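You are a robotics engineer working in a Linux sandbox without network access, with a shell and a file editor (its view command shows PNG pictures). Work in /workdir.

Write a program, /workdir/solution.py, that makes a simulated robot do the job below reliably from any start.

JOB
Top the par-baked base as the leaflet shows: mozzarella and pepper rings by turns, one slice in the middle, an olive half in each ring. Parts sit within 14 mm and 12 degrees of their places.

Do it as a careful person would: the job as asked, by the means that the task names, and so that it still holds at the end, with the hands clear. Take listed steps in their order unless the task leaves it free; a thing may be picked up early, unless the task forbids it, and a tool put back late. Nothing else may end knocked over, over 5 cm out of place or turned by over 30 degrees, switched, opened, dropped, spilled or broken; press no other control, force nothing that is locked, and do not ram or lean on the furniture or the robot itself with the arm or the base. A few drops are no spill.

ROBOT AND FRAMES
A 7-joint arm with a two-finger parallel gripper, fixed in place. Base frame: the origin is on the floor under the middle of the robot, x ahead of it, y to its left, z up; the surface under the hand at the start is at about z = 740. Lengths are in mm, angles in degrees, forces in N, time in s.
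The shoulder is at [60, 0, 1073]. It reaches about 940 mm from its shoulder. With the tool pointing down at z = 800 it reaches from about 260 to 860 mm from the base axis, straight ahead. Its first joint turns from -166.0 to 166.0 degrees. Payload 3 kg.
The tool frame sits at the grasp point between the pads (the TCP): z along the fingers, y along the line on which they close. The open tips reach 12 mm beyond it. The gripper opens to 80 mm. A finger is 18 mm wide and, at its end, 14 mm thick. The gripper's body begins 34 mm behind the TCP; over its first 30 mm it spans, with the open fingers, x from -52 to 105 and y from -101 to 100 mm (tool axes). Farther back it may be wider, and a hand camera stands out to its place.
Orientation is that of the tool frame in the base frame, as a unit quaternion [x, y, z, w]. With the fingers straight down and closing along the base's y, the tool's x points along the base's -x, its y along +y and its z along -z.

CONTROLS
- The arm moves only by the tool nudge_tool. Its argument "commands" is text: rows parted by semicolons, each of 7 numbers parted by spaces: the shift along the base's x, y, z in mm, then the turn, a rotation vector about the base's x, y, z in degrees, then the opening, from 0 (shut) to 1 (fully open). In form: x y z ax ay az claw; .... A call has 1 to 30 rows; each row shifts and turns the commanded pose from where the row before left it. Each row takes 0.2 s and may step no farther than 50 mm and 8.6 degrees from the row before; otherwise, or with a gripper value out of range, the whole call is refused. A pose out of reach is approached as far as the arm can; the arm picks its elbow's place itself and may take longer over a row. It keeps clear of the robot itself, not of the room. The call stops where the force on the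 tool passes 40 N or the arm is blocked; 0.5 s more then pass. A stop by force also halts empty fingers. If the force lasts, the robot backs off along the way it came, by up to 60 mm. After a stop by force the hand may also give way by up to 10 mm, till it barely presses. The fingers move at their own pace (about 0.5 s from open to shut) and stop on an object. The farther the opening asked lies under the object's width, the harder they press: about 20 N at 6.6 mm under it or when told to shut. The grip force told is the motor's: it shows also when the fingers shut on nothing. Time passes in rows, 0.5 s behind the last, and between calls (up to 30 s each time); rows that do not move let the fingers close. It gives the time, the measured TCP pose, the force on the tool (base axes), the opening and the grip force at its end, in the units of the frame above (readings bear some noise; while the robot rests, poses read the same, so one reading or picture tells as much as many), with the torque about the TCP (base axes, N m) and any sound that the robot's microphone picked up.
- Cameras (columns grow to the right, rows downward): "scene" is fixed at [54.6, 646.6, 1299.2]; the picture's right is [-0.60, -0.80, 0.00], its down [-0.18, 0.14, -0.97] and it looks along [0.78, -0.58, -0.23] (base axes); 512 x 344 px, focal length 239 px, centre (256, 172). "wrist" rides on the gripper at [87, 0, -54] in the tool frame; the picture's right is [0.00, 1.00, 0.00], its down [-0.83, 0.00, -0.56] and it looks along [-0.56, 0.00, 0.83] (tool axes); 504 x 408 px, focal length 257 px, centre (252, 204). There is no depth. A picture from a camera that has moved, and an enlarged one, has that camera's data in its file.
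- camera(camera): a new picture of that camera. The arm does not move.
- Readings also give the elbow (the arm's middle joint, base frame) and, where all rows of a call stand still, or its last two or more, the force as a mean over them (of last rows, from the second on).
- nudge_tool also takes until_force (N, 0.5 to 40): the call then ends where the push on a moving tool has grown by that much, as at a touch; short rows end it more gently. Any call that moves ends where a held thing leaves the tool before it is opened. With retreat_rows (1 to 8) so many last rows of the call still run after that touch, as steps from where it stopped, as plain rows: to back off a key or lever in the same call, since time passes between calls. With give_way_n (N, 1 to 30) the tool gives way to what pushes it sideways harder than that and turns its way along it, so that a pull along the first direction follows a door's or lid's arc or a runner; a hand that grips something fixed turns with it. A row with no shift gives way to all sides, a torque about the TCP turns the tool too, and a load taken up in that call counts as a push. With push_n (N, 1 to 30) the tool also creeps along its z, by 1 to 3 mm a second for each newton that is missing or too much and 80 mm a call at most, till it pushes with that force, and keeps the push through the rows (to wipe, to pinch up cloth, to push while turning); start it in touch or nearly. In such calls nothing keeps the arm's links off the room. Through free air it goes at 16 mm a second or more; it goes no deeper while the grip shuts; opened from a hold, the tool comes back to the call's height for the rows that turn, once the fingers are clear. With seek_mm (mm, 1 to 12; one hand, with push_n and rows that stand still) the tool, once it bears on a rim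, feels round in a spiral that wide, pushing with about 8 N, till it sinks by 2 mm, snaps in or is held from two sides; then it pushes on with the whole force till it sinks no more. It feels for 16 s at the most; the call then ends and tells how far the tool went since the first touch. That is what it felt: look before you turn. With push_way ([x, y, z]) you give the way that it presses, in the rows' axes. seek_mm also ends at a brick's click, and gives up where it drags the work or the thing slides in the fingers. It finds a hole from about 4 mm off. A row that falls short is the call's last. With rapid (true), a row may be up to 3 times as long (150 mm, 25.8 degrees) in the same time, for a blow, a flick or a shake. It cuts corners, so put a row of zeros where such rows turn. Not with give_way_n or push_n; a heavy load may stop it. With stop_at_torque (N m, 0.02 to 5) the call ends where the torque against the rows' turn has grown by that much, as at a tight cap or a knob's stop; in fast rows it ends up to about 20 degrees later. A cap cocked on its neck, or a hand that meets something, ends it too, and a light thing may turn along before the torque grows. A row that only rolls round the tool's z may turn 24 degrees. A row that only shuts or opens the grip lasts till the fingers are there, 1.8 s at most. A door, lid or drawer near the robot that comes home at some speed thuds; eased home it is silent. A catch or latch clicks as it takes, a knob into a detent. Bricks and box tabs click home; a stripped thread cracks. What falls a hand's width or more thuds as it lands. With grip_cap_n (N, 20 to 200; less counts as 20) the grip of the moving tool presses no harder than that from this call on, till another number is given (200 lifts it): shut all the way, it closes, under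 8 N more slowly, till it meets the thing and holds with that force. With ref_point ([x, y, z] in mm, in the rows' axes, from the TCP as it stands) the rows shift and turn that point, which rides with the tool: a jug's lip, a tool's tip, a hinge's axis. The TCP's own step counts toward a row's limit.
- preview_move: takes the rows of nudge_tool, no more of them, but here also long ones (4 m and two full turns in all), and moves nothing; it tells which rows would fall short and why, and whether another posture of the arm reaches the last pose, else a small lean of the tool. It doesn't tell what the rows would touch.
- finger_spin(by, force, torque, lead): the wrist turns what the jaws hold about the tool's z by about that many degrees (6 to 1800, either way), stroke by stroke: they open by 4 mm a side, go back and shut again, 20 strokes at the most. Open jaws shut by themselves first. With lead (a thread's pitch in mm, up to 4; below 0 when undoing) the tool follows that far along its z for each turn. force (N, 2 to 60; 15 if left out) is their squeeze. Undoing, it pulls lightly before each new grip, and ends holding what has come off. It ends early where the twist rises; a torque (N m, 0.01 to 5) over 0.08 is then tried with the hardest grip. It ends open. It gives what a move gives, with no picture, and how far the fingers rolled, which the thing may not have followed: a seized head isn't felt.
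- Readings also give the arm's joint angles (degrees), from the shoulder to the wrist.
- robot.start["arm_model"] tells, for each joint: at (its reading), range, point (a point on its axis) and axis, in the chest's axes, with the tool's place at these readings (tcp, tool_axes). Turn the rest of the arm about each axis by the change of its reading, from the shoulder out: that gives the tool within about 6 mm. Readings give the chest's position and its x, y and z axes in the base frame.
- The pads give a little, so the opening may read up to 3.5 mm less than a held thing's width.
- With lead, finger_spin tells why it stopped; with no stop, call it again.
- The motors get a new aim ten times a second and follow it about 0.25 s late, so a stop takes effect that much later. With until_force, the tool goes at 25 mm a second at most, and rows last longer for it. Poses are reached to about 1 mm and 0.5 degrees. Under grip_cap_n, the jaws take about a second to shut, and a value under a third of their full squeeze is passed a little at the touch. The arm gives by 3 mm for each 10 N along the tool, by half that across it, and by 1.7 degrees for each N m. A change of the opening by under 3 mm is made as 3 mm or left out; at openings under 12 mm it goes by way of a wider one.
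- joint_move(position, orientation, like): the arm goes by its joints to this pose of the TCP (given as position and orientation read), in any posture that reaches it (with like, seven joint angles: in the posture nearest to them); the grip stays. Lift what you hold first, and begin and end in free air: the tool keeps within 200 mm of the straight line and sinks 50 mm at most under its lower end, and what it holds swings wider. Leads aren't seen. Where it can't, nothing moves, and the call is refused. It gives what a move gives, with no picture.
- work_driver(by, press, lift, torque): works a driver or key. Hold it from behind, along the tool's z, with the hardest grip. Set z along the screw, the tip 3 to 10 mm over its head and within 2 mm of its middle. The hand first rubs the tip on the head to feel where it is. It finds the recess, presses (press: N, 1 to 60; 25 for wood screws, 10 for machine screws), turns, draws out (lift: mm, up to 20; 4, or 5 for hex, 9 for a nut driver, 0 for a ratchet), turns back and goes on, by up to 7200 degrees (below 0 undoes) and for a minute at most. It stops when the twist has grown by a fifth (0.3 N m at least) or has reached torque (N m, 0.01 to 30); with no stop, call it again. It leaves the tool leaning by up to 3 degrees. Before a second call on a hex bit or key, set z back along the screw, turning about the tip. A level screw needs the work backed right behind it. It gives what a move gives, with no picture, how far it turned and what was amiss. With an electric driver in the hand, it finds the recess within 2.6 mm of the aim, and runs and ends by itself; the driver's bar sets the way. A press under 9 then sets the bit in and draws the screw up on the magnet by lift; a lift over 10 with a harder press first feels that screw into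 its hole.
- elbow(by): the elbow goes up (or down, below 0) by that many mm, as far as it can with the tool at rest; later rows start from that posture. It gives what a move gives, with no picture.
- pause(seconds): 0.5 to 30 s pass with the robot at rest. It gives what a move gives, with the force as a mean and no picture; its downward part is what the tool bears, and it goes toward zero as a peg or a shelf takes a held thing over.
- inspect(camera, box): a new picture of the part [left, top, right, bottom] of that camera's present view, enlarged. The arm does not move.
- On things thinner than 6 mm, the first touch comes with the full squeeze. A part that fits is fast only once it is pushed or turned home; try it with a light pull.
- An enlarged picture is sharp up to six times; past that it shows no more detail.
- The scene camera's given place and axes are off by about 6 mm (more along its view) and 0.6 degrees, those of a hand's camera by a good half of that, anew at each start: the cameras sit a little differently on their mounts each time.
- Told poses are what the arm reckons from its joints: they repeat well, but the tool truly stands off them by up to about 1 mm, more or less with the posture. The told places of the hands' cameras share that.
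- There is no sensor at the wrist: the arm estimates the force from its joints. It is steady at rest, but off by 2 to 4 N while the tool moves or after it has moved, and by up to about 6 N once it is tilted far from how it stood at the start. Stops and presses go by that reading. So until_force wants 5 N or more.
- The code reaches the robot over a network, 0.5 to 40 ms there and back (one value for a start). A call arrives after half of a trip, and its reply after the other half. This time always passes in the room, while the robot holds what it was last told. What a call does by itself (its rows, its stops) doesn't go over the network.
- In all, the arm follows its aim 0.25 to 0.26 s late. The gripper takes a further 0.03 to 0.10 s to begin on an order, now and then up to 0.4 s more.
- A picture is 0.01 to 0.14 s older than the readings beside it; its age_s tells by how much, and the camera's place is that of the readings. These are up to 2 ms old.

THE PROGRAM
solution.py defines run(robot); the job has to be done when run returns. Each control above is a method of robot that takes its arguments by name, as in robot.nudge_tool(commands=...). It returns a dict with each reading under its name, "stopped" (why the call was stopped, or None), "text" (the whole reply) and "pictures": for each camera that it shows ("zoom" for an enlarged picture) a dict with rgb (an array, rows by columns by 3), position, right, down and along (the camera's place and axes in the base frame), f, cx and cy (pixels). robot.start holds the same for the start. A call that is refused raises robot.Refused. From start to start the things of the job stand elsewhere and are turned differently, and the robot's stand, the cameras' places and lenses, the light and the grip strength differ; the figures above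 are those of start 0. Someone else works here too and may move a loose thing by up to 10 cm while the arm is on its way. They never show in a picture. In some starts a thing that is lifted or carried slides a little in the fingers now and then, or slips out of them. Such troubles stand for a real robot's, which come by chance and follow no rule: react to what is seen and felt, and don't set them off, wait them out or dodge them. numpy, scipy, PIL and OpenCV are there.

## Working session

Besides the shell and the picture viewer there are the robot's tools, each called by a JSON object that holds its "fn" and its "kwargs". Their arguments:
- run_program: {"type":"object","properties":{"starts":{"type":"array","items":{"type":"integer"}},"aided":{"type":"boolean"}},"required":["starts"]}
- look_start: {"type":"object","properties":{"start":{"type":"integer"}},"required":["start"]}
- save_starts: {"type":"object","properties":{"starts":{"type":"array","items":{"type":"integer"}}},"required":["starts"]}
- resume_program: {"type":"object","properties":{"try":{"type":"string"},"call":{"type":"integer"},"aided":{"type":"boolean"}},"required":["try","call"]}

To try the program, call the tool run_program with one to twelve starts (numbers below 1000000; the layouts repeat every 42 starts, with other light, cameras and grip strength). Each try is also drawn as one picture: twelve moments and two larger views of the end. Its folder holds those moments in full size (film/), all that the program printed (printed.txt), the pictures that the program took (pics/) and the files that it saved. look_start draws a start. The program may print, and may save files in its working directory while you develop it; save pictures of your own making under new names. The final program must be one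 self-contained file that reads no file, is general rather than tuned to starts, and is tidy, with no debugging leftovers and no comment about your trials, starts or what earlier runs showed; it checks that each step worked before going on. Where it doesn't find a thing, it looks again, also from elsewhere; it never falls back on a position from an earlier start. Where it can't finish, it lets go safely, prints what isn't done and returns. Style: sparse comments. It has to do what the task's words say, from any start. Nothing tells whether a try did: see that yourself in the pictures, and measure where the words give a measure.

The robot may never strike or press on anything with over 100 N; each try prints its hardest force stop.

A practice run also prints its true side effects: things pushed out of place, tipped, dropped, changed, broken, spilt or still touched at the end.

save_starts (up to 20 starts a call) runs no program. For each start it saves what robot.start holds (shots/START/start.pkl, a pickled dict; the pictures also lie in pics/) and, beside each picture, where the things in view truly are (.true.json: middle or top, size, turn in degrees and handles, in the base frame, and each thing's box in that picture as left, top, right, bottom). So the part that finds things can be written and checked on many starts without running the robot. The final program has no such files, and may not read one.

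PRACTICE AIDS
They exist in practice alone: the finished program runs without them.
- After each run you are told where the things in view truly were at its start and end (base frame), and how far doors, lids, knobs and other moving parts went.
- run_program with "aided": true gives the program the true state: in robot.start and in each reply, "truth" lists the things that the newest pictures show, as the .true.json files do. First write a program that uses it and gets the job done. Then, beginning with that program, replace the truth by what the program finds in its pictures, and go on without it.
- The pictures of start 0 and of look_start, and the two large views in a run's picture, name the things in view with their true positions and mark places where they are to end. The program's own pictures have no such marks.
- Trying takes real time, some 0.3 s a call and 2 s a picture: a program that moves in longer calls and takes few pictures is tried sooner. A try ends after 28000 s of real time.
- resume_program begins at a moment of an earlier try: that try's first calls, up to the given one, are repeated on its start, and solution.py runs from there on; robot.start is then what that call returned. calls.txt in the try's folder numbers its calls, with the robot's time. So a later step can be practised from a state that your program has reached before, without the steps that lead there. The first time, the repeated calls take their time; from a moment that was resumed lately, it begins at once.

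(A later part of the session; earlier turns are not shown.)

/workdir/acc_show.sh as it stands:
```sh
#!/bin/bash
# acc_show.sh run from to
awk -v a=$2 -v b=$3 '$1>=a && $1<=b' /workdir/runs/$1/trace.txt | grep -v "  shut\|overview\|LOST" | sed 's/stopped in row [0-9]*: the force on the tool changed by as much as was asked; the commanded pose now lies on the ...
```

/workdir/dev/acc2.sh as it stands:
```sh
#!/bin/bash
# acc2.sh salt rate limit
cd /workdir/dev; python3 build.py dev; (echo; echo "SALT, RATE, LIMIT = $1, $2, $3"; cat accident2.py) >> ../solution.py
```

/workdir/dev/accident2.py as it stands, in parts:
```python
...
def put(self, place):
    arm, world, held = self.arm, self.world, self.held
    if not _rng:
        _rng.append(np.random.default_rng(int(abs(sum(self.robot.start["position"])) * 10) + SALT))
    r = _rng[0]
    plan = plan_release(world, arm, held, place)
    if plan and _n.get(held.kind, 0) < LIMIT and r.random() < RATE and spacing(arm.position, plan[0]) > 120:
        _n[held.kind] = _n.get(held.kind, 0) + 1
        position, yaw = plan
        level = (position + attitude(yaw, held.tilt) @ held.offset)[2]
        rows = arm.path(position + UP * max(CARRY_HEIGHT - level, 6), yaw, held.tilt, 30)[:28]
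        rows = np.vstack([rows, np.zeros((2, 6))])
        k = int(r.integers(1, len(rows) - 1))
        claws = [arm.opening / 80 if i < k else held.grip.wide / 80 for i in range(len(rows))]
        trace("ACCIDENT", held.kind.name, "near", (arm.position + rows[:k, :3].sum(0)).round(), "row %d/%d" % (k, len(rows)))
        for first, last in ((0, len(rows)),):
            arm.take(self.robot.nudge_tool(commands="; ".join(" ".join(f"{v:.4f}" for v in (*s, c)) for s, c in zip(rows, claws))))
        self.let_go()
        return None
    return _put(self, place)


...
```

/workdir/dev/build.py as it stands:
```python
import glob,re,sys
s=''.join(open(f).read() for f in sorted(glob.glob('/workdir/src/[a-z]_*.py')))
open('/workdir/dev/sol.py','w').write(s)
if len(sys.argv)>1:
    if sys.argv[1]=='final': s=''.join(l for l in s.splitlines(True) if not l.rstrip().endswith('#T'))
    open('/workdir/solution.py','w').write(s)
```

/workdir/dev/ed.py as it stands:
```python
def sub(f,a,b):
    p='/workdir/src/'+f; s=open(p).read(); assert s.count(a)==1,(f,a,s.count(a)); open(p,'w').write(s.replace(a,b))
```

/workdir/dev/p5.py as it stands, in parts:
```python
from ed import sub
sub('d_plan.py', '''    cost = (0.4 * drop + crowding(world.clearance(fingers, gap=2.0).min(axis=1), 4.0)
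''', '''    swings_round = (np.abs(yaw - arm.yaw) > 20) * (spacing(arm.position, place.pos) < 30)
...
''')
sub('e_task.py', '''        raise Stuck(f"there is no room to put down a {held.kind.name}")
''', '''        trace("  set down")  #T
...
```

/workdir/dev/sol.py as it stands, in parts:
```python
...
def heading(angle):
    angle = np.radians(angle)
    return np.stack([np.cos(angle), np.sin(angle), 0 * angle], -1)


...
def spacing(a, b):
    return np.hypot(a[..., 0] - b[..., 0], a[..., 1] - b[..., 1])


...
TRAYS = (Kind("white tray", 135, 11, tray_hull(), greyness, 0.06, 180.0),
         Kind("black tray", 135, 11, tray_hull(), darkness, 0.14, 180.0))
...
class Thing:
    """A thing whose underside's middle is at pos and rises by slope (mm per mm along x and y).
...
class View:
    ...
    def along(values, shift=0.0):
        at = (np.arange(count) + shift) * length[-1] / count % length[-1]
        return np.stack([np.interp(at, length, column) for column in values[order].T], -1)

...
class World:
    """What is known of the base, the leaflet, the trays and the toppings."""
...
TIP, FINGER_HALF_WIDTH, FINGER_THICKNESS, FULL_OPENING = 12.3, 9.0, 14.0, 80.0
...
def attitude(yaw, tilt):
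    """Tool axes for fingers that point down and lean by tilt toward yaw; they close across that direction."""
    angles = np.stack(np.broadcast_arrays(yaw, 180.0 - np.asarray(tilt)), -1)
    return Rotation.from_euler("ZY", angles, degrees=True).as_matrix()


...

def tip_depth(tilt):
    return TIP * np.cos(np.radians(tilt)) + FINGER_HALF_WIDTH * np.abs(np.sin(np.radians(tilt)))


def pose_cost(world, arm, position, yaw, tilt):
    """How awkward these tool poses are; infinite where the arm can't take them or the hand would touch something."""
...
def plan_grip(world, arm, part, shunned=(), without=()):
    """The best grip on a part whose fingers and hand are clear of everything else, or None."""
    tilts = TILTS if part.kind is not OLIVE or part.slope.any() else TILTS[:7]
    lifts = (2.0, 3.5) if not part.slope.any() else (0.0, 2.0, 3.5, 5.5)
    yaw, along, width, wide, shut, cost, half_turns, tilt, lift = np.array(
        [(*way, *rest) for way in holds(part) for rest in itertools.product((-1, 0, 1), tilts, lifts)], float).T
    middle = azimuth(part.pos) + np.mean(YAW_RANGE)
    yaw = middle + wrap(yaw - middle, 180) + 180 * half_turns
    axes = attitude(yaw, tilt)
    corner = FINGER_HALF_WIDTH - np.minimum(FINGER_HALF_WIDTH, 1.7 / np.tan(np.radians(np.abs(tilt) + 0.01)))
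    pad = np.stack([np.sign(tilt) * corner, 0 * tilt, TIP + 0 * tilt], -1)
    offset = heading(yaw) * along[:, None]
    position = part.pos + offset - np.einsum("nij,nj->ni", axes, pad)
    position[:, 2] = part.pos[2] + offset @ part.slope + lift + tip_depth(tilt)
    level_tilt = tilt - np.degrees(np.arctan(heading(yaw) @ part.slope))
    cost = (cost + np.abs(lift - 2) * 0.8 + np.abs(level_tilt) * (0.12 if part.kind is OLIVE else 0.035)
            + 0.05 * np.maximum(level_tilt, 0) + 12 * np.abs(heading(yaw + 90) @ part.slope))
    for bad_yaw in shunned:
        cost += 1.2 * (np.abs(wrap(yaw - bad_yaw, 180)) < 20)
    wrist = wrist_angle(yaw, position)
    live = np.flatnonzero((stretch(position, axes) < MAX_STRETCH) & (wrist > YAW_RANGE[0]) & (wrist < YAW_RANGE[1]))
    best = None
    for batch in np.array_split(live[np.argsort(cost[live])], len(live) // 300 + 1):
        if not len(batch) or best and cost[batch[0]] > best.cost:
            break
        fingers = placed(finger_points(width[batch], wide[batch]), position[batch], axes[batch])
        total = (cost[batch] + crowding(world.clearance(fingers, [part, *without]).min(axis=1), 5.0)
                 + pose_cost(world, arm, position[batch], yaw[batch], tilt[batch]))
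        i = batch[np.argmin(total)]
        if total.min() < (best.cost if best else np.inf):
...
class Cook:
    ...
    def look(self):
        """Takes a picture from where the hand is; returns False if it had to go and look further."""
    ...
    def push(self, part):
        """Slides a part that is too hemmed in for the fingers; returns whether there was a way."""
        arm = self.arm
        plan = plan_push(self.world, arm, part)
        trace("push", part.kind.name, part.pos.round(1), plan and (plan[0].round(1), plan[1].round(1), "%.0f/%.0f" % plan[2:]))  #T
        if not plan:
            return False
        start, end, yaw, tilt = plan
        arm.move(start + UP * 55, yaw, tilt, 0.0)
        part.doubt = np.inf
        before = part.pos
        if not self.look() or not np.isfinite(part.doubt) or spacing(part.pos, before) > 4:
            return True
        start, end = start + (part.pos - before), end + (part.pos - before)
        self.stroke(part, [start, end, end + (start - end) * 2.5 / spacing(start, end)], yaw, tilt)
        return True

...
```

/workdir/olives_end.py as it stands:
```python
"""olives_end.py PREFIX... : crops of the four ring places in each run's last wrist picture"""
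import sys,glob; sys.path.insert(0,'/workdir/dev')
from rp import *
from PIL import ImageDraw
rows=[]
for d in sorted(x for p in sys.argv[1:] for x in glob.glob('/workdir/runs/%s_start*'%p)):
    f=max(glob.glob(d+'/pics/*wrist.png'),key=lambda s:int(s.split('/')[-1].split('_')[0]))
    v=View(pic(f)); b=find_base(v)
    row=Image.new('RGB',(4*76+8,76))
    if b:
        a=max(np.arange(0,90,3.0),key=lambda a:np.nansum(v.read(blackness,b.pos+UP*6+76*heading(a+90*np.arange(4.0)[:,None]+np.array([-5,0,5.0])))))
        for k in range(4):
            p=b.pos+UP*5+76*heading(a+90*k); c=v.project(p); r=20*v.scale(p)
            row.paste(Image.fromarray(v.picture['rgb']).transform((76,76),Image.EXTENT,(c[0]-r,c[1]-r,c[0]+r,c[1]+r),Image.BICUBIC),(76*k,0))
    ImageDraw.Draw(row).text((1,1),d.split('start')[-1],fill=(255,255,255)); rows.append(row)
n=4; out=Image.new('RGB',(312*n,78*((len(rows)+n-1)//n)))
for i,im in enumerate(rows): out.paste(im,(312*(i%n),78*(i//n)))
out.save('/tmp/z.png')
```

View /tmp/z.png

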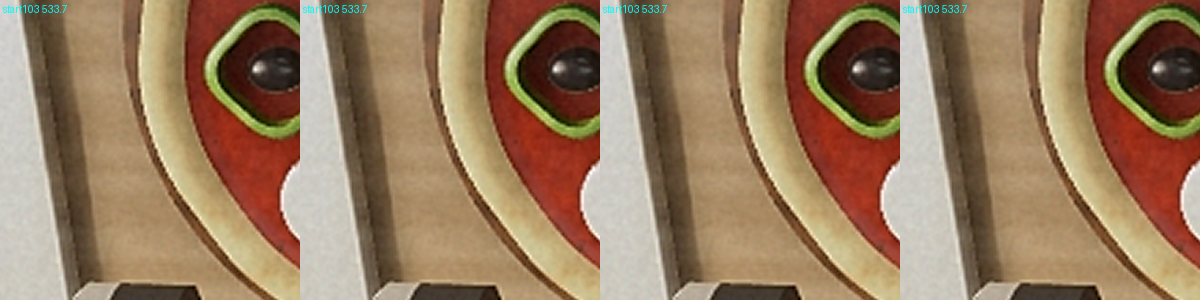

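```bash
cd /workdir/dev; cp sol.py /tmp/sol_old.py; cat > e1.py <<'EOF'
from ed import sub
sub('d_plan.py','''    corner = FINGER_HALF_WIDTH - np.minimum(FINGER_HALF_WIDTH, 1.7 / np.tan(np.radians(np.abs(tilt) + 0.01)))
    pad = np.stack([np.sign(tilt) * corner, 0 * tilt, TIP + 0 * tilt], -1)
    offset = heading(yaw) * along[:, None]
    position = part.pos + offset - np.einsum("nij,nj->ni", axes, pad)
    position[:, 2] = part.pos[2] + offset @ part.slope + lift + tip_depth(tilt)
    level_tilt = tilt - np.degrees(np.arctan(heading(yaw) @ part.slope))
''','''    level_tilt = tilt - np.degrees(np.arctan(heading(yaw) @ part.slope))
    lean = np.radians(level_tilt)
    corner = FINGER_HALF_WIDTH - np.minimum(FINGER_HALF_WIDTH, 1.7 / np.tan(np.abs(lean) + 1e-4))
    ahead = along - TIP * np.sin(lean) + np.sign(lean) * corner * np.cos(lean)
    above = lift + TIP * np.cos(lean) + FINGER_HALF_WIDTH * np.abs(np.sin(lean))
    plane = attitude(yaw, tilt - level_tilt)
    position = part.pos - plane[:, :, 0] * ahead[:, None] - plane[:, :, 2] * above[:, None]
''')
sub('d_plan.py','''def tip_depth(tilt):
    return TIP * np.cos(np.radians(tilt)) + FINGER_HALF_WIDTH * np.abs(np.sin(np.radians(tilt)))


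''','')
sub('e_task.py','''        if not self.look() or not np.isfinite(part.doubt) or spacing(part.pos, before) > 4:
            return True
''','''        if not part.measured and not (self.look() and np.isfinite(part.doubt) and spacing(part.pos, before) < 4):
            return True
''')
EOF
python3 e1.py; python3 build.py dev; grep -n tip_depth sol.py; cat > t22.py <<'EOF'
import sys,numpy as np,importlib.util
import sol as N
sp=importlib.util.spec_from_file_location('old','/tmp/sol_old.py'); O=importlib.util.module_from_spec(sp); sys.modules['old']=O; sp.loader.exec_module(O)
def mk(M,kind,pos,yaw,slope):
    w=M.World(M.Thing(M.BASE,np.array([711.4,-70.9,759])),0.0,np.array([881.,-71,741]))
    w.trays=[M.Thing(M.TRAYS[0],np.array([734.,-344,740]),0.0)]
    p=M.Thing(getattr(M,kind),np.array(pos,float),yaw,np.array(slope+[0.])); w.parts=[p]
    a=type('A',(),{'yaw':0.0})()
    g=M.plan_grip(w,a,p)
    return g and ('%s %.0f/%.0f c%.1f'%(g.position.round(2),g.yaw,g.tilt,g.cost), ((p.pos-g.position)@M.attitude(g.yaw,g.tilt)).round(1))
for c in [('RING',[744.9,-200.5,755.9],45,[-.25,.96]),('RING',[745.4,-214.6,749.9],146,[-.1,.57]),('RING',[715.8,-187.5,766.6],109,[.01,-.34]),('RING',[819,-305,744],44,[0,0]),('SLICE',[790,-380,744],44,[0,0]),('OLIVE',[640,-421,744],-67,[0,0]),('SLICE',[700,-205,755],0,[0.05,.8])]:
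    print(c,'\n  ',mk(O,*c),'\n  ',mk(N,*c))
EOF
python3 t22.py
```

```text
('RING', [744.9, -200.5, 755.9], 45, [-0.25, 0.96]) 
   ('[ 744.9  -195.06  784.29] -90/-40 c7.6', array([-22.4,   0. ,  18.3])) 
   ('[ 744.9  -212.85  767.76] 90/0 c6.1', array([-12.3,   0. ,  11.9]))
('RING', [745.4, -214.6, 749.9], 146, [-0.1, 0.57]) 
   ('[ 745.57 -215.49  767.05] -79/-30 c0.6', array([-7.8, -0. , 15.3])) 
   ('[ 746.77 -221.62  762.29] -79/-30 c0.8', array([ 0. ,  0. , 14.3]))
('RING', [715.8, -187.5, 766.6], 109, [0.01, -0.34]) 
   ('[ 715.86 -187.38  783.24] 64/-20 c2.3', array([-5.6,  0. , 15.7])) 
   ('[ 717.1  -184.83  782.29] -116/5 c2.9', array([-1.6, -0. , 15.9]))
('RING', [819, -305, 744], 44, [0, 0]) 
   ('[ 816.86 -304.96  759.68] -1/10 c1.3', array([ 0.6,  0. , 15.8])) 
   ('[ 816.86 -304.96  759.68] -1/10 c1.3', array([ 0.6,  0. , 15.8]))
('SLICE', [790, -380, 744], 44, [0, 0]) 
   ('[ 789.93 -379.88  760.64] 120/-20 c1.3', array([-5.6,  0. , 15.7])) 
   ('[ 789.93 -379.88  760.64] 120/-20 c1.3', array([-5.6, -0. , 15.7]))
('OLIVE', [640, -421, 744], -67, [0, 0]) 
   ('[ 639.65 -418.52  758.3 ] -82/0 c1.6', array([-2.5,  0. , 14.3])) 
   ('[ 639.65 -418.52  758.3 ] -82/0 c1.6', array([-2.5,  0. , 14.3]))
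('SLICE', [700, -205, 755], 0, [0.05, 0.8]) 
   None 
   ('[ 698.68 -215.03  768.82] 82/10 c2.1', array([-7.6,  0. , 15.4]))
```

{"fn": "resume_program", "kwargs": {"try": "046_start103", "call": 244}}

```text
start 103: the program ran to its end; ended at 670 s after 162 calls; force stops 0; side effects: none; picture: runs/048_start103/film.png
truly, at the start (base frame, mm): mozzarella slice middle [613.0, 165.0, 749.0], turned 109.0 degrees; mozzarella slice middle [665.0, 251.0, 749.0], turned 59.0 degrees; mozzarella slice middle [716.0, 175.0, 749.0], turned 15.0 degrees; mozzarella slice middle [751.0, 259.0, 749.0], turned 177.0 degrees; mozzarella slice middle [801.0, 184.0, 749.0], turned -156.0 degrees; green pepper ring middle [819.0, -304.0, 748.0], turned 44.0 degrees; green pepper ring middle [833.0, -405.0, 748.0], turned -19.0 degrees; green pepper ring middle [739.0, -304.0, 748.0], turned 26.0 degrees; green pepper ring middle [739.0, -384.0, 748.0], turned 17.0 degrees; black olive half middle [676.0, -309.0, 749.0], turned 178.0 degrees; black olive half middle [676.0, -379.0, 749.0], turned 168.0 degrees; black olive half middle [634.0, -309.0, 749.0], turned 167.0 degrees; black olive half middle [641.0, -420.0, 749.0], turned -65.0 degrees
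truly, at the end (base frame, mm): mozzarella slice middle [765.0, -125.0, 764.0], turned 63.0 degrees; mozzarella slice middle [766.0, -18.0, 764.0], turned 43.0 degrees; mozzarella slice middle [658.0, -17.0, 764.0], turned -38.0 degrees; mozzarella slice middle [658.0, -125.0, 764.0], turned 161.0 degrees; mozzarella slice middle [713.0, -71.0, 764.0], turned 178.0 degrees; green pepper ring middle [635.0, -71.0, 763.0], turned 180.0 degrees; green pepper ring middle [786.0, -70.0, 763.0], turned 0.0 degrees; green pepper ring middle [711.0, -147.0, 763.0], turned 90.0 degrees; green pepper ring middle [713.0, 6.0, 763.0], turned 90.0 degrees; black olive half middle [785.0, -70.0, 764.0], turned -90.0 degrees; black olive half middle [713.0, 6.0, 764.0], turned -90.0 degrees; black olive half middle [635.0, -70.0, 764.0], turned -92.0 degrees; black olive half middle [710.0, -148.0, 764.0], turned -88.0 degrees; par-baked base middle [712.0, -70.0, 759.0], turned -90.0 degrees; round serving board middle [712.0, -70.0, 746.0], turned -90.0 degrees
```

```bash
cd /workdir; ./acc_show.sh 048_start103 437 2000 150 | grep -v "olive" | head -24
```

```text
441.5 STOP [ 723.3 -295.3 756.1] [ 722.8 -295. 748.3] [1.5, 0.6, 1.1]
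444.3 STOP [ 723.7 -295. 756.1] [ 722.8 -295. 748.3] [-1.5, -0.1, 1.0]
445.3 height [-0.2 -0.2]
446.4 search ring
498.3 search ring
506.9 new ring [ 743.5 -207.5 761. ] [-0.1 0.51 0. ] m0.80 sw-0.2 9
521.8 examine ring [ 743.5 -207.5 761. ] [-0.1 0.51 0. ] -> [ 744.8 -200.7 755.6] [-0.24 0.96 0. ] m0.96/1.00 sw0.5
523.8 push ring [ 744.5 -201.3 755.6] (([ 734.6, -164.6, 780.6]), ([ 747. , -211. , 780.6]), '105/0')
538.9 gone ring [ 744.5 -201.3 755.6] m0.31 True False
538.9 new ring [ 748.8 -215.9 749.8] [-0.1 0.34 0. ] m1.00 sw0.5 9
554.5 examine ring [ 748.8 -215.9 749.8] [-0.1 0.34 0. ] -> [ 748.8 -215. 749.6] [-0.09 0.56 0. ] m0.90/1.00 sw0.4
563.3 pick ring [ 748.5 -214.9 749.6] yaw -35 m1.00 [-0.09 0.56 0. ] grip -80/-30 w58/42.0 c1.1 now [0.3 1.6] 0.86/1.00
568.2 hand [ 0.6 -1.8 15.3] yaw 6.2 m0.56/0.69 sw0.7 True w43.4 F9.6
570.3 hand [-0.7 -1.9 15.3] yaw -7.1 m0.23/0.62 sw0.1 False w43.4 F9.4
572.5 put [ 710.7 -146.8 759. ] drop 10.0 yaw -45 [-0. 0.7 -0.3]
575.9 -> [-0.8 -1. 0. ] yaw 0.3 m1.00
587.5 hand [-0.3 -1.6 13.9] yaw 0.4 m0.52/0.52 sw0.1 True w15.8 F12.8
591.4 hand [ 0.4 0.7 13.9] yaw 0.4 m0.47/0.47 sw0.2 True w15.8 F12.4
593.8 put [712.1 4.8 759. ] drop 10.0 yaw 89 [ 0.7 -0.1 -0.1]
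597.3 -> [0.1 0. 0. ] yaw 0.0 m1.00
610.2 hand [-0.4 -1.7 13.5] yaw 3.5 m0.52/0.52 sw0.1 True w15.8 F13.0
613.5 hand [-0.1 0.4 13.5] yaw 2.2 m0.45/0.47 sw0.2 True w15.8 F13.1
615.7 put [785.4 -71.1 759. ] drop 10.0 yaw 88 [0.1 0.3 0.6]
619.0 -> [-0.8 -0.2 0. ] yaw -0.5 m1.00
```

```bash
cd /workdir/dev; sed -e 's/k = int(r.integers(1, len(rows) - 1))/k = 1 + int(np.argmin(np.abs(spacing(arm.position + np.cumsum(rows[:-2, :3], 0), world.base.pos) - r.uniform(115, 175))))/' -e 's/if plan and _n/if plan and place.pos[2] == SAUCE and spacing(arm.position, world.base.pos) > 200 and _n/' accident2.py > accident4.py; sed 's/accident2/accident4/' acc2.sh > acc4.sh; chmod +x acc4.sh; ./acc4.sh 5 0.45 2; rm -rf ../src_048; cp -r ../src ../src_048
```

```text
(no output)
```

{"fn": "run_program", "kwargs": {"starts": [97,100,105,109,114,119]}}

```text
start 97: the program ran to its end; ended at 824 s after 535 calls; force stops 0; side effects: none; picture: runs/049_start97/film.png
truly, at the start (base frame, mm): mozzarella slice middle [279.0, 634.0, 749.0], turned 6.0 degrees; mozzarella slice middle [243.0, 717.0, 749.0], turned 104.0 degrees; mozzarella slice middle [332.0, 700.0, 749.0], turned 61.0 degrees; mozzarella slice middle [297.0, 784.0, 749.0], turned -138.0 degrees; mozzarella slice middle [382.0, 780.0, 749.0], turned 66.0 degrees; green pepper ring middle [709.0, 426.0, 748.0], turned 89.0 degrees; green pepper ring middle [784.0, 354.0, 748.0], turned -161.0 degrees; green pepper ring middle [652.0, 369.0, 748.0], turned 71.0 degrees; green pepper ring middle [709.0, 313.0, 748.0], turned 62.0 degrees; black olive half middle [611.0, 321.0, 749.0], turned -137.0 degrees; black olive half middle [660.0, 272.0, 749.0], turned -147.0 degrees; black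 olive half middle [559.0, 298.0, 749.0], turned 101.0 degrees; black olive half middle [642.0, 233.0, 749.0], turned -97.0 degrees; white tray middle [677.0, 337.0, 745.0], turned -45.0 degrees; napkin middle [872.0, 135.0, 756.0], its own corners [[923.0, 141.0, 741.0], [928.0, 63.0, 756.0], [777.0, 82.0, 741.0], [852.0, 294.0, 741.0]], 34% lying open
truly, at the end (base frame, mm): mozzarella slice middle [405.0, 524.0, 764.0], turned -6.0 degrees; mozzarella slice middle [480.0, 599.0, 764.0], turned 18.0 degrees; mozzarella slice middle [482.0, 449.0, 764.0], turned 46.0 degrees; mozzarella slice middle [558.0, 523.0, 764.0], turned 147.0 degrees; mozzarella slice middle [483.0, 526.0, 764.0], turned -101.0 degrees; green pepper ring middle [428.0, 579.0, 763.0], turned 135.0 degrees; green pepper ring middle [536.0, 470.0, 763.0], turned 135.0 degrees; green pepper ring middle [536.0, 578.0, 763.0], turned 135.0 degrees; green pepper ring middle [428.0, 471.0, 763.0], turned 135.0 degrees; black olive half middle [426.0, 470.0, 764.0], turned -45.0 degrees; black olive half middle [427.0, 578.0, 764.0], turned -45.0 degrees; black olive half middle [536.0, 469.0, 764.0], turned 136.0 degrees; black olive half middle [536.0, 576.0, 764.0], turned -44.0 degrees; par-baked base middle [483.0, 524.0, 759.0], turned -45.0 degrees; round serving board middle [483.0, 524.0, 746.0], turned -45.0 degrees

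start 100: the program ran to its end; ended at 814 s after 527 calls; force stops 0; side effects: none; picture: runs/049_start100/film.png
truly, at the start (base frame, mm): mozzarella slice middle [258.0, 652.0, 749.0], turned 5.0 degrees; mozzarella slice middle [223.0, 736.0, 749.0], turned 103.0 degrees; mozzarella slice middle [312.0, 718.0, 749.0], turned 59.0 degrees; mozzarella slice middle [279.0, 802.0, 749.0], turned -139.0 degrees; mozzarella slice middle [367.0, 783.0, 749.0], turned -112.0 degrees; green pepper ring middle [716.0, 429.0, 748.0], turned 90.0 degrees; green pepper ring middle [773.0, 372.0, 748.0], turned 137.0 degrees; green pepper ring middle [660.0, 372.0, 748.0], turned 71.0 degrees; green pepper ring middle [716.0, 315.0, 748.0], turned 62.0 degrees; black olive half middle [619.0, 324.0, 749.0], turned -137.0 degrees; black olive half middle [668.0, 274.0, 749.0], turned -147.0 degrees; black olive half middle [555.0, 302.0, 749.0], turned -112.0 degrees; black olive half middle [639.0, 245.0, 749.0], turned -150.0 degrees; par-baked base middle [482.0, 525.0, 759.0], turned -45.0 degrees; round serving board middle [482.0, 525.0, 746.0], turned -45.0 degrees; black tray middle [282.0, 743.0, 745.0], turned -40.0 degrees
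truly, at the end (base frame, mm): mozzarella slice middle [485.0, 448.0, 764.0], turned -2.0 degrees; mozzarella slice middle [560.0, 524.0, 764.0], turned 35.0 degrees; mozzarella slice middle [483.0, 598.0, 764.0], turned -16.0 degrees; mozzarella slice middle [485.0, 524.0, 764.0], turned 41.0 degrees; mozzarella slice middle [407.0, 525.0, 764.0], turned 172.0 degrees; green pepper ring middle [429.0, 472.0, 763.0], turned 136.0 degrees; green pepper ring middle [538.0, 472.0, 763.0], turned 45.0 degrees; green pepper ring middle [430.0, 583.0, 763.0], turned 135.0 degrees; green pepper ring middle [538.0, 578.0, 763.0], turned 136.0 degrees; black olive half middle [430.0, 583.0, 764.0], turned 134.0 degrees; black olive half middle [539.0, 577.0, 764.0], turned -44.0 degrees; black olive half middle [538.0, 472.0, 764.0], turned -46.0 degrees; black olive half middle [431.0, 471.0, 764.0], turned -47.0 degrees; par-baked base middle [482.0, 525.0, 759.0], turned -45.0 degrees; round serving board middle [482.0, 525.0, 746.0], turned -45.0 degrees

start 105: the program ran to its end; ended at 517 s after 353 calls; force stops 0; side effects: none; picture: runs/049_start105/film.png
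truly, at the start (base frame, mm): mozzarella slice middle [190.0, 683.0, 749.0], turned -48.0 degrees; mozzarella slice middle [161.0, 780.0, 749.0], turned 100.0 degrees; mozzarella slice middle [249.0, 757.0, 749.0], turned 57.0 degrees; mozzarella slice middle [220.0, 843.0, 749.0], turned -142.0 degrees; mozzarella slice middle [307.0, 820.0, 749.0], turned -115.0 degrees; green pepper ring middle [643.0, 496.0, 748.0], turned 91.0 degrees; green pepper ring middle [721.0, 428.0, 748.0], turned -151.0 degrees; green pepper ring middle [587.0, 438.0, 748.0], turned 72.0 degrees; green pepper ring middle [646.0, 383.0, 748.0], turned 63.0 degrees; black olive half middle [548.0, 389.0, 749.0], turned -135.0 degrees; black olive half middle [599.0, 341.0, 749.0], turned -145.0 degrees; black olive half middle [519.0, 359.0, 749.0], turned -147.0 degrees; black olive half middle [570.0, 310.0, 749.0], turned -148.0 degrees; white tray middle [613.0, 407.0, 745.0], turned -43.0 degrees; napkin middle [801.0, 206.0, 756.0], its own corners [[852.0, 211.0, 741.0], [857.0, 133.0, 756.0], [706.0, 153.0, 741.0], [781.0, 364.0, 741.0]], 34% lying open
truly, at the end (base frame, mm): mozzarella slice middle [414.0, 520.0, 764.0], turned -55.0 degrees; mozzarella slice middle [490.0, 596.0, 764.0], turned 23.0 degrees; mozzarella slice middle [336.0, 593.0, 764.0], turned -22.0 degrees; mozzarella slice middle [411.0, 596.0, 764.0], turned 84.0 degrees; mozzarella slice middle [411.0, 670.0, 764.0], turned -129.0 degrees; green pepper ring middle [358.0, 649.0, 763.0], turned 136.0 degrees; green pepper ring middle [463.0, 649.0, 763.0], turned -134.0 degrees; green pepper ring middle [465.0, 543.0, 763.0], turned 136.0 degrees; green pepper ring middle [359.0, 547.0, 763.0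], turned 136.0 degrees; black olive half middle [357.0, 649.0, 764.0], turned -43.0 degrees; black olive half middle [464.0, 649.0, 764.0], turned -42.0 degrees; black olive half middle [466.0, 542.0, 764.0], turned 137.0 degrees; black olive half middle [359.0, 545.0, 764.0], turned -45.0 degrees; par-baked base middle [412.0, 595.0, 759.0], turned -45.0 degrees; round serving board middle [412.0, 595.0, 746.0], turned -45.0 degrees; white tray middle [613.0, 407.0, 745.0], turned -43.0 degrees

start 109: the program ran to its end; ended at 930 s after 590 calls; force stops 0; side effects: none; picture: runs/049_start109/film.png
truly, at the start (base frame, mm): mozzarella slice middle [345.0, 563.0, 749.0], turned 4.0 degrees; mozzarella slice middle [312.0, 647.0, 749.0], turned 102.0 degrees; mozzarella slice middle [400.0, 627.0, 749.0], turned 58.0 degrees; mozzarella slice middle [368.0, 712.0, 749.0], turned -140.0 degrees; mozzarella slice middle [456.0, 691.0, 749.0], turned -113.0 degrees; green pepper ring middle [770.0, 374.0, 748.0], turned 50.0 degrees; green pepper ring middle [853.0, 310.0, 748.0], turned 129.0 degrees; green pepper ring middle [723.0, 298.0, 748.0], turned 71.0 degrees; green pepper ring middle [779.0, 242.0, 748.0], turned 62.0 degrees; black olive half middle [682.0, 250.0, 749.0], turned -137.0 degrees; black olive half middle [633.0, 221.0, 749.0], turned 139.0 degrees; black olive half middle [701.0, 171.0, 749.0], turned -150.0 degrees; black tray middle [370.0, 653.0, 745.0], turned -41.0 degrees
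truly, at the end (base frame, mm): mozzarella slice middle [631.0, 454.0, 764.0], turned -64.0 degrees; mozzarella slice middle [553.0, 529.0, 764.0], turned 34.0 degrees; mozzarella slice middle [553.0, 453.0, 764.0], turned -13.0 degrees; mozzarella slice middle [553.0, 378.0, 764.0], turned -145.0 degrees; mozzarella slice middle [479.0, 454.0, 764.0], turned -159.0 degrees; green pepper ring middle [607.0, 507.0, 763.0], turned 43.0 degrees; green pepper ring middle [607.0, 400.0, 763.0], turned 45.0 degrees; green pepper ring middle [498.0, 399.0, 763.0], turned 45.0 degrees; green pepper ring middle [499.0, 513.0, 763.0], turned 135.0 degrees; black olive half middle [499.0, 510.0, 764.0], turned -45.0 degrees; black olive half middle [498.0, 399.0, 764.0], turned 140.0 degrees; black olive half middle [632.0, 326.0, 745.0], turned -85.0 degrees; black olive half middle [608.0, 506.0, 764.0], turned -42.0 degrees; par-baked base middle [553.0, 454.0, 759.0], turned -45.0 degrees; round serving board middle [553.0, 454.0, 746.0], turned -45.0 degrees
Not done: 1 x olive half not in place.

start 114: the program ran to its end; ended at 917 s after 598 calls; force stops 0; side effects: none; picture: runs/049_start114/film.png
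truly, at the start (base frame, mm): mozzarella slice middle [635.0, 203.0, 749.0], turned -45.0 degrees; mozzarella slice middle [677.0, 283.0, 749.0], turned 53.0 degrees; mozzarella slice middle [720.0, 203.0, 749.0], turned 9.0 degrees; mozzarella slice middle [763.0, 283.0, 749.0], turned 171.0 degrees; mozzarella slice middle [805.0, 203.0, 749.0], turned -162.0 degrees; green pepper ring middle [817.0, -237.0, 748.0], turned -25.0 degrees; green pepper ring middle [810.0, -334.0, 748.0], turned 93.0 degrees; green pepper ring middle [729.0, -255.0, 748.0], turned 26.0 degrees; green pepper ring middle [730.0, -335.0, 748.0], turned 18.0 degrees; black olive half middle [666.0, -261.0, 749.0], turned 179.0 degrees; black olive half middle [667.0, -331.0, 749.0], turned 169.0 degrees; black olive half middle [608.0, -228.0, 749.0], turned 13.0 degrees; black olive half middle [607.0, -329.0, 749.0], turned -110.0 degrees; par-baked base middle [712.0, -20.0, 759.0], turned -90.0 degrees; round serving board middle [712.0, -20.0, 746.0], turned -90.0 degrees
truly, at the end (base frame, mm): mozzarella slice middle [712.0, -19.0, 764.0], turned -57.0 degrees; mozzarella slice middle [767.0, -74.0, 764.0], turned -19.0 degrees; mozzarella slice middle [659.0, -73.0, 764.0], turned 1.0 degrees; mozzarella slice middle [764.0, 35.0, 764.0], turned 109.0 degrees; mozzarella slice middle [658.0, 34.0, 764.0], turned 125.0 degrees; green pepper ring middle [788.0, -18.0, 763.0], turned 1.0 degrees; green pepper ring middle [637.0, -21.0, 763.0], turned -90.0 degrees; green pepper ring middle [714.0, -93.0, 763.0], turned -179.0 degrees; green pepper ring middle [713.0, 55.0, 763.0], turned -90.0 degrees; black olive half middle [712.0, 56.0, 764.0], turned -89.0 degrees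; black olive half middle [787.0, -18.0, 764.0], turned -88.0 degrees; black olive half middle [713.0, -93.0, 764.0], turned 92.0 degrees; black olive half middle [636.0, -22.0, 764.0], turned 90.0 degrees; par-baked base middle [712.0, -20.0, 759.0], turned -90.0 degrees; round serving board middle [712.0, -20.0, 746.0], turned -90.0 degrees

start 119: the program ran to its end; ended at 641 s after 415 calls; force stops 0; side effects: none; picture: runs/049_start119/film.png
truly, at the start (base frame, mm): mozzarella slice middle [575.0, 213.0, 749.0], turned -97.0 degrees; mozzarella slice middle [627.0, 302.0, 749.0], turned 55.0 degrees; mozzarella slice middle [685.0, 224.0, 749.0], turned -166.0 degrees; mozzarella slice middle [713.0, 305.0, 749.0], turned 173.0 degrees; mozzarella slice middle [758.0, 227.0, 749.0], turned -160.0 degrees; green pepper ring middle [752.0, -250.0, 748.0], turned 44.0 degrees; green pepper ring middle [752.0, -330.0, 748.0], turned 92.0 degrees; green pepper ring middle [672.0, -250.0, 748.0], turned 26.0 degrees; green pepper ring middle [672.0, -330.0, 748.0], turned 17.0 degrees; black olive half middle [609.0, -255.0, 749.0], turned 178.0 degrees; black olive half middle [609.0, -325.0, 749.0], turned 168.0 degrees; black olive half middle [567.0, -219.0, 749.0], turned -71.0 degrees; black olive half middle [567.0, -336.0, 749.0], turned -47.0 degrees; par-baked base middle [662.0, -20.0, 759.0], turned -90.0 degrees; round serving board middle [662.0, -20.0, 746.0], turned -90.0 degrees; black tray middle [672.0, 264.0, 745.0], turned -88.0 degrees
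truly, at the end (base frame, mm): mozzarella slice middle [715.0, 33.0, 764.0], turned -110.0 degrees; mozzarella slice middle [717.0, -73.0, 764.0], turned -11.0 degrees; mozzarella slice middle [663.0, -21.0, 764.0], turned 180.0 degrees; mozzarella slice middle [609.0, -75.0, 764.0], turned 159.0 degrees; mozzarella slice middle [607.0, 34.0, 764.0], turned 115.0 degrees; green pepper ring middle [664.0, -98.0, 763.0], turned 0.0 degrees; green pepper ring middle [662.0, 56.0, 763.0], turned 91.0 degrees; green pepper ring middle [740.0, -19.0, 763.0], turned -89.0 degrees; green pepper ring middle [586.0, -20.0, 763.0], turned -179.0 degrees; black olive half middle [663.0, 57.0, 764.0], turned -89.0 degrees; black olive half middle [740.0, -19.0, 764.0], turned -87.0 degrees; black olive half middle [588.0, -21.0, 764.0], turned -88.0 degrees; black olive half middle [665.0, -101.0, 764.0], turned -79.0 degrees; par-baked base middle [662.0, -20.0, 759.0], turned -90.0 degrees; round serving board middle [662.0, -20.0, 746.0], turned -90.0 degrees; white tray middle [667.0, -290.0, 745.0], turned -90.0 degrees
```

```bash
cd /workdir; for d in runs/049_*; do echo "$d acc=$(grep -c ACCID $d/trace.txt) lost=$(grep -c LOST $d/trace.txt) exam=$(grep -c examine $d/trace.txt) push=$(grep -c push $d/trace.txt) picks=$(grep -c 'pick ' $d/trace.txt) search=$(grep -c search $d/trace.txt) roll=$(grep -c roll $d/trace.txt) $(cat $d/printed.txt)"; done; python3 olives_end.py 049
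```

```text
runs/049_start100 acc=5 lost=6 exam=13 push=4 picks=22 search=1 roll=2 
runs/049_start105 acc=3 lost=4 exam=3 push=0 picks=17 search=1 roll=0 
runs/049_start109 acc=6 lost=7 exam=21 push=3 picks=21 search=12 roll=0 Not done: 1 x olive half not in place.
runs/049_start114 acc=6 lost=6 exam=16 push=5 picks=24 search=1 roll=1 
runs/049_start119 acc=4 lost=4 exam=5 push=1 picks=18 search=3 roll=0 
runs/049_start97 acc=6 lost=6 exam=14 push=3 picks=24 search=1 roll=2 
```

```bash
cd /workdir; ls; wc -l src/*.py; cat acc_show.sh; cat odd.sh
```

```text
acc_show.sh
dev
finals.py
last.py
lib0.py
meas.py
mont.py
odd.sh
olives_end.py
pics
pics.py
runs
shots
solution.py
src
src_023
src_026
src_031
src_033
src_038
src_044
src_048
start0
truth.py
vis0.py
zoom.py
  276 src/a_vision.py
  335 src/b_world.py
  122 src/c_arm.py
  239 src/d_plan.py
  634 src/e_task.py
 1606 total
#!/bin/bash
# acc_show.sh run from to
awk -v a=$2 -v b=$3 '$1>=a && $1<=b' /workdir/runs/$1/trace.txt | grep -v "  shut\|overview\|LOST" | sed 's/stopped in row [0-9]*: the force on the tool changed by as much as was asked; the commanded pose now lies on the row.s line, as far along as the tool got//; s/mozzarella //g; s/pepper //g; s/ half//g; s/array//g; s/  */ /g' | cut -c1-${4:-140}
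#!/bin/bash
# prints the unusual lines of the traces
for d in /workdir/runs/$1*; do echo "== $(basename $d) $(head -1 $d/trace.txt | cut -c7-) picks $(grep -c pick $d/trace.txt) $(cat $d/printed.txt | tr '\n' ' ')"; grep -E "push|slide|rim w|failed|STOP|False|LOST|seems|search|MOVED|put .* 744" $d/trace.txt | cut -c1-${2:-150}; done
```

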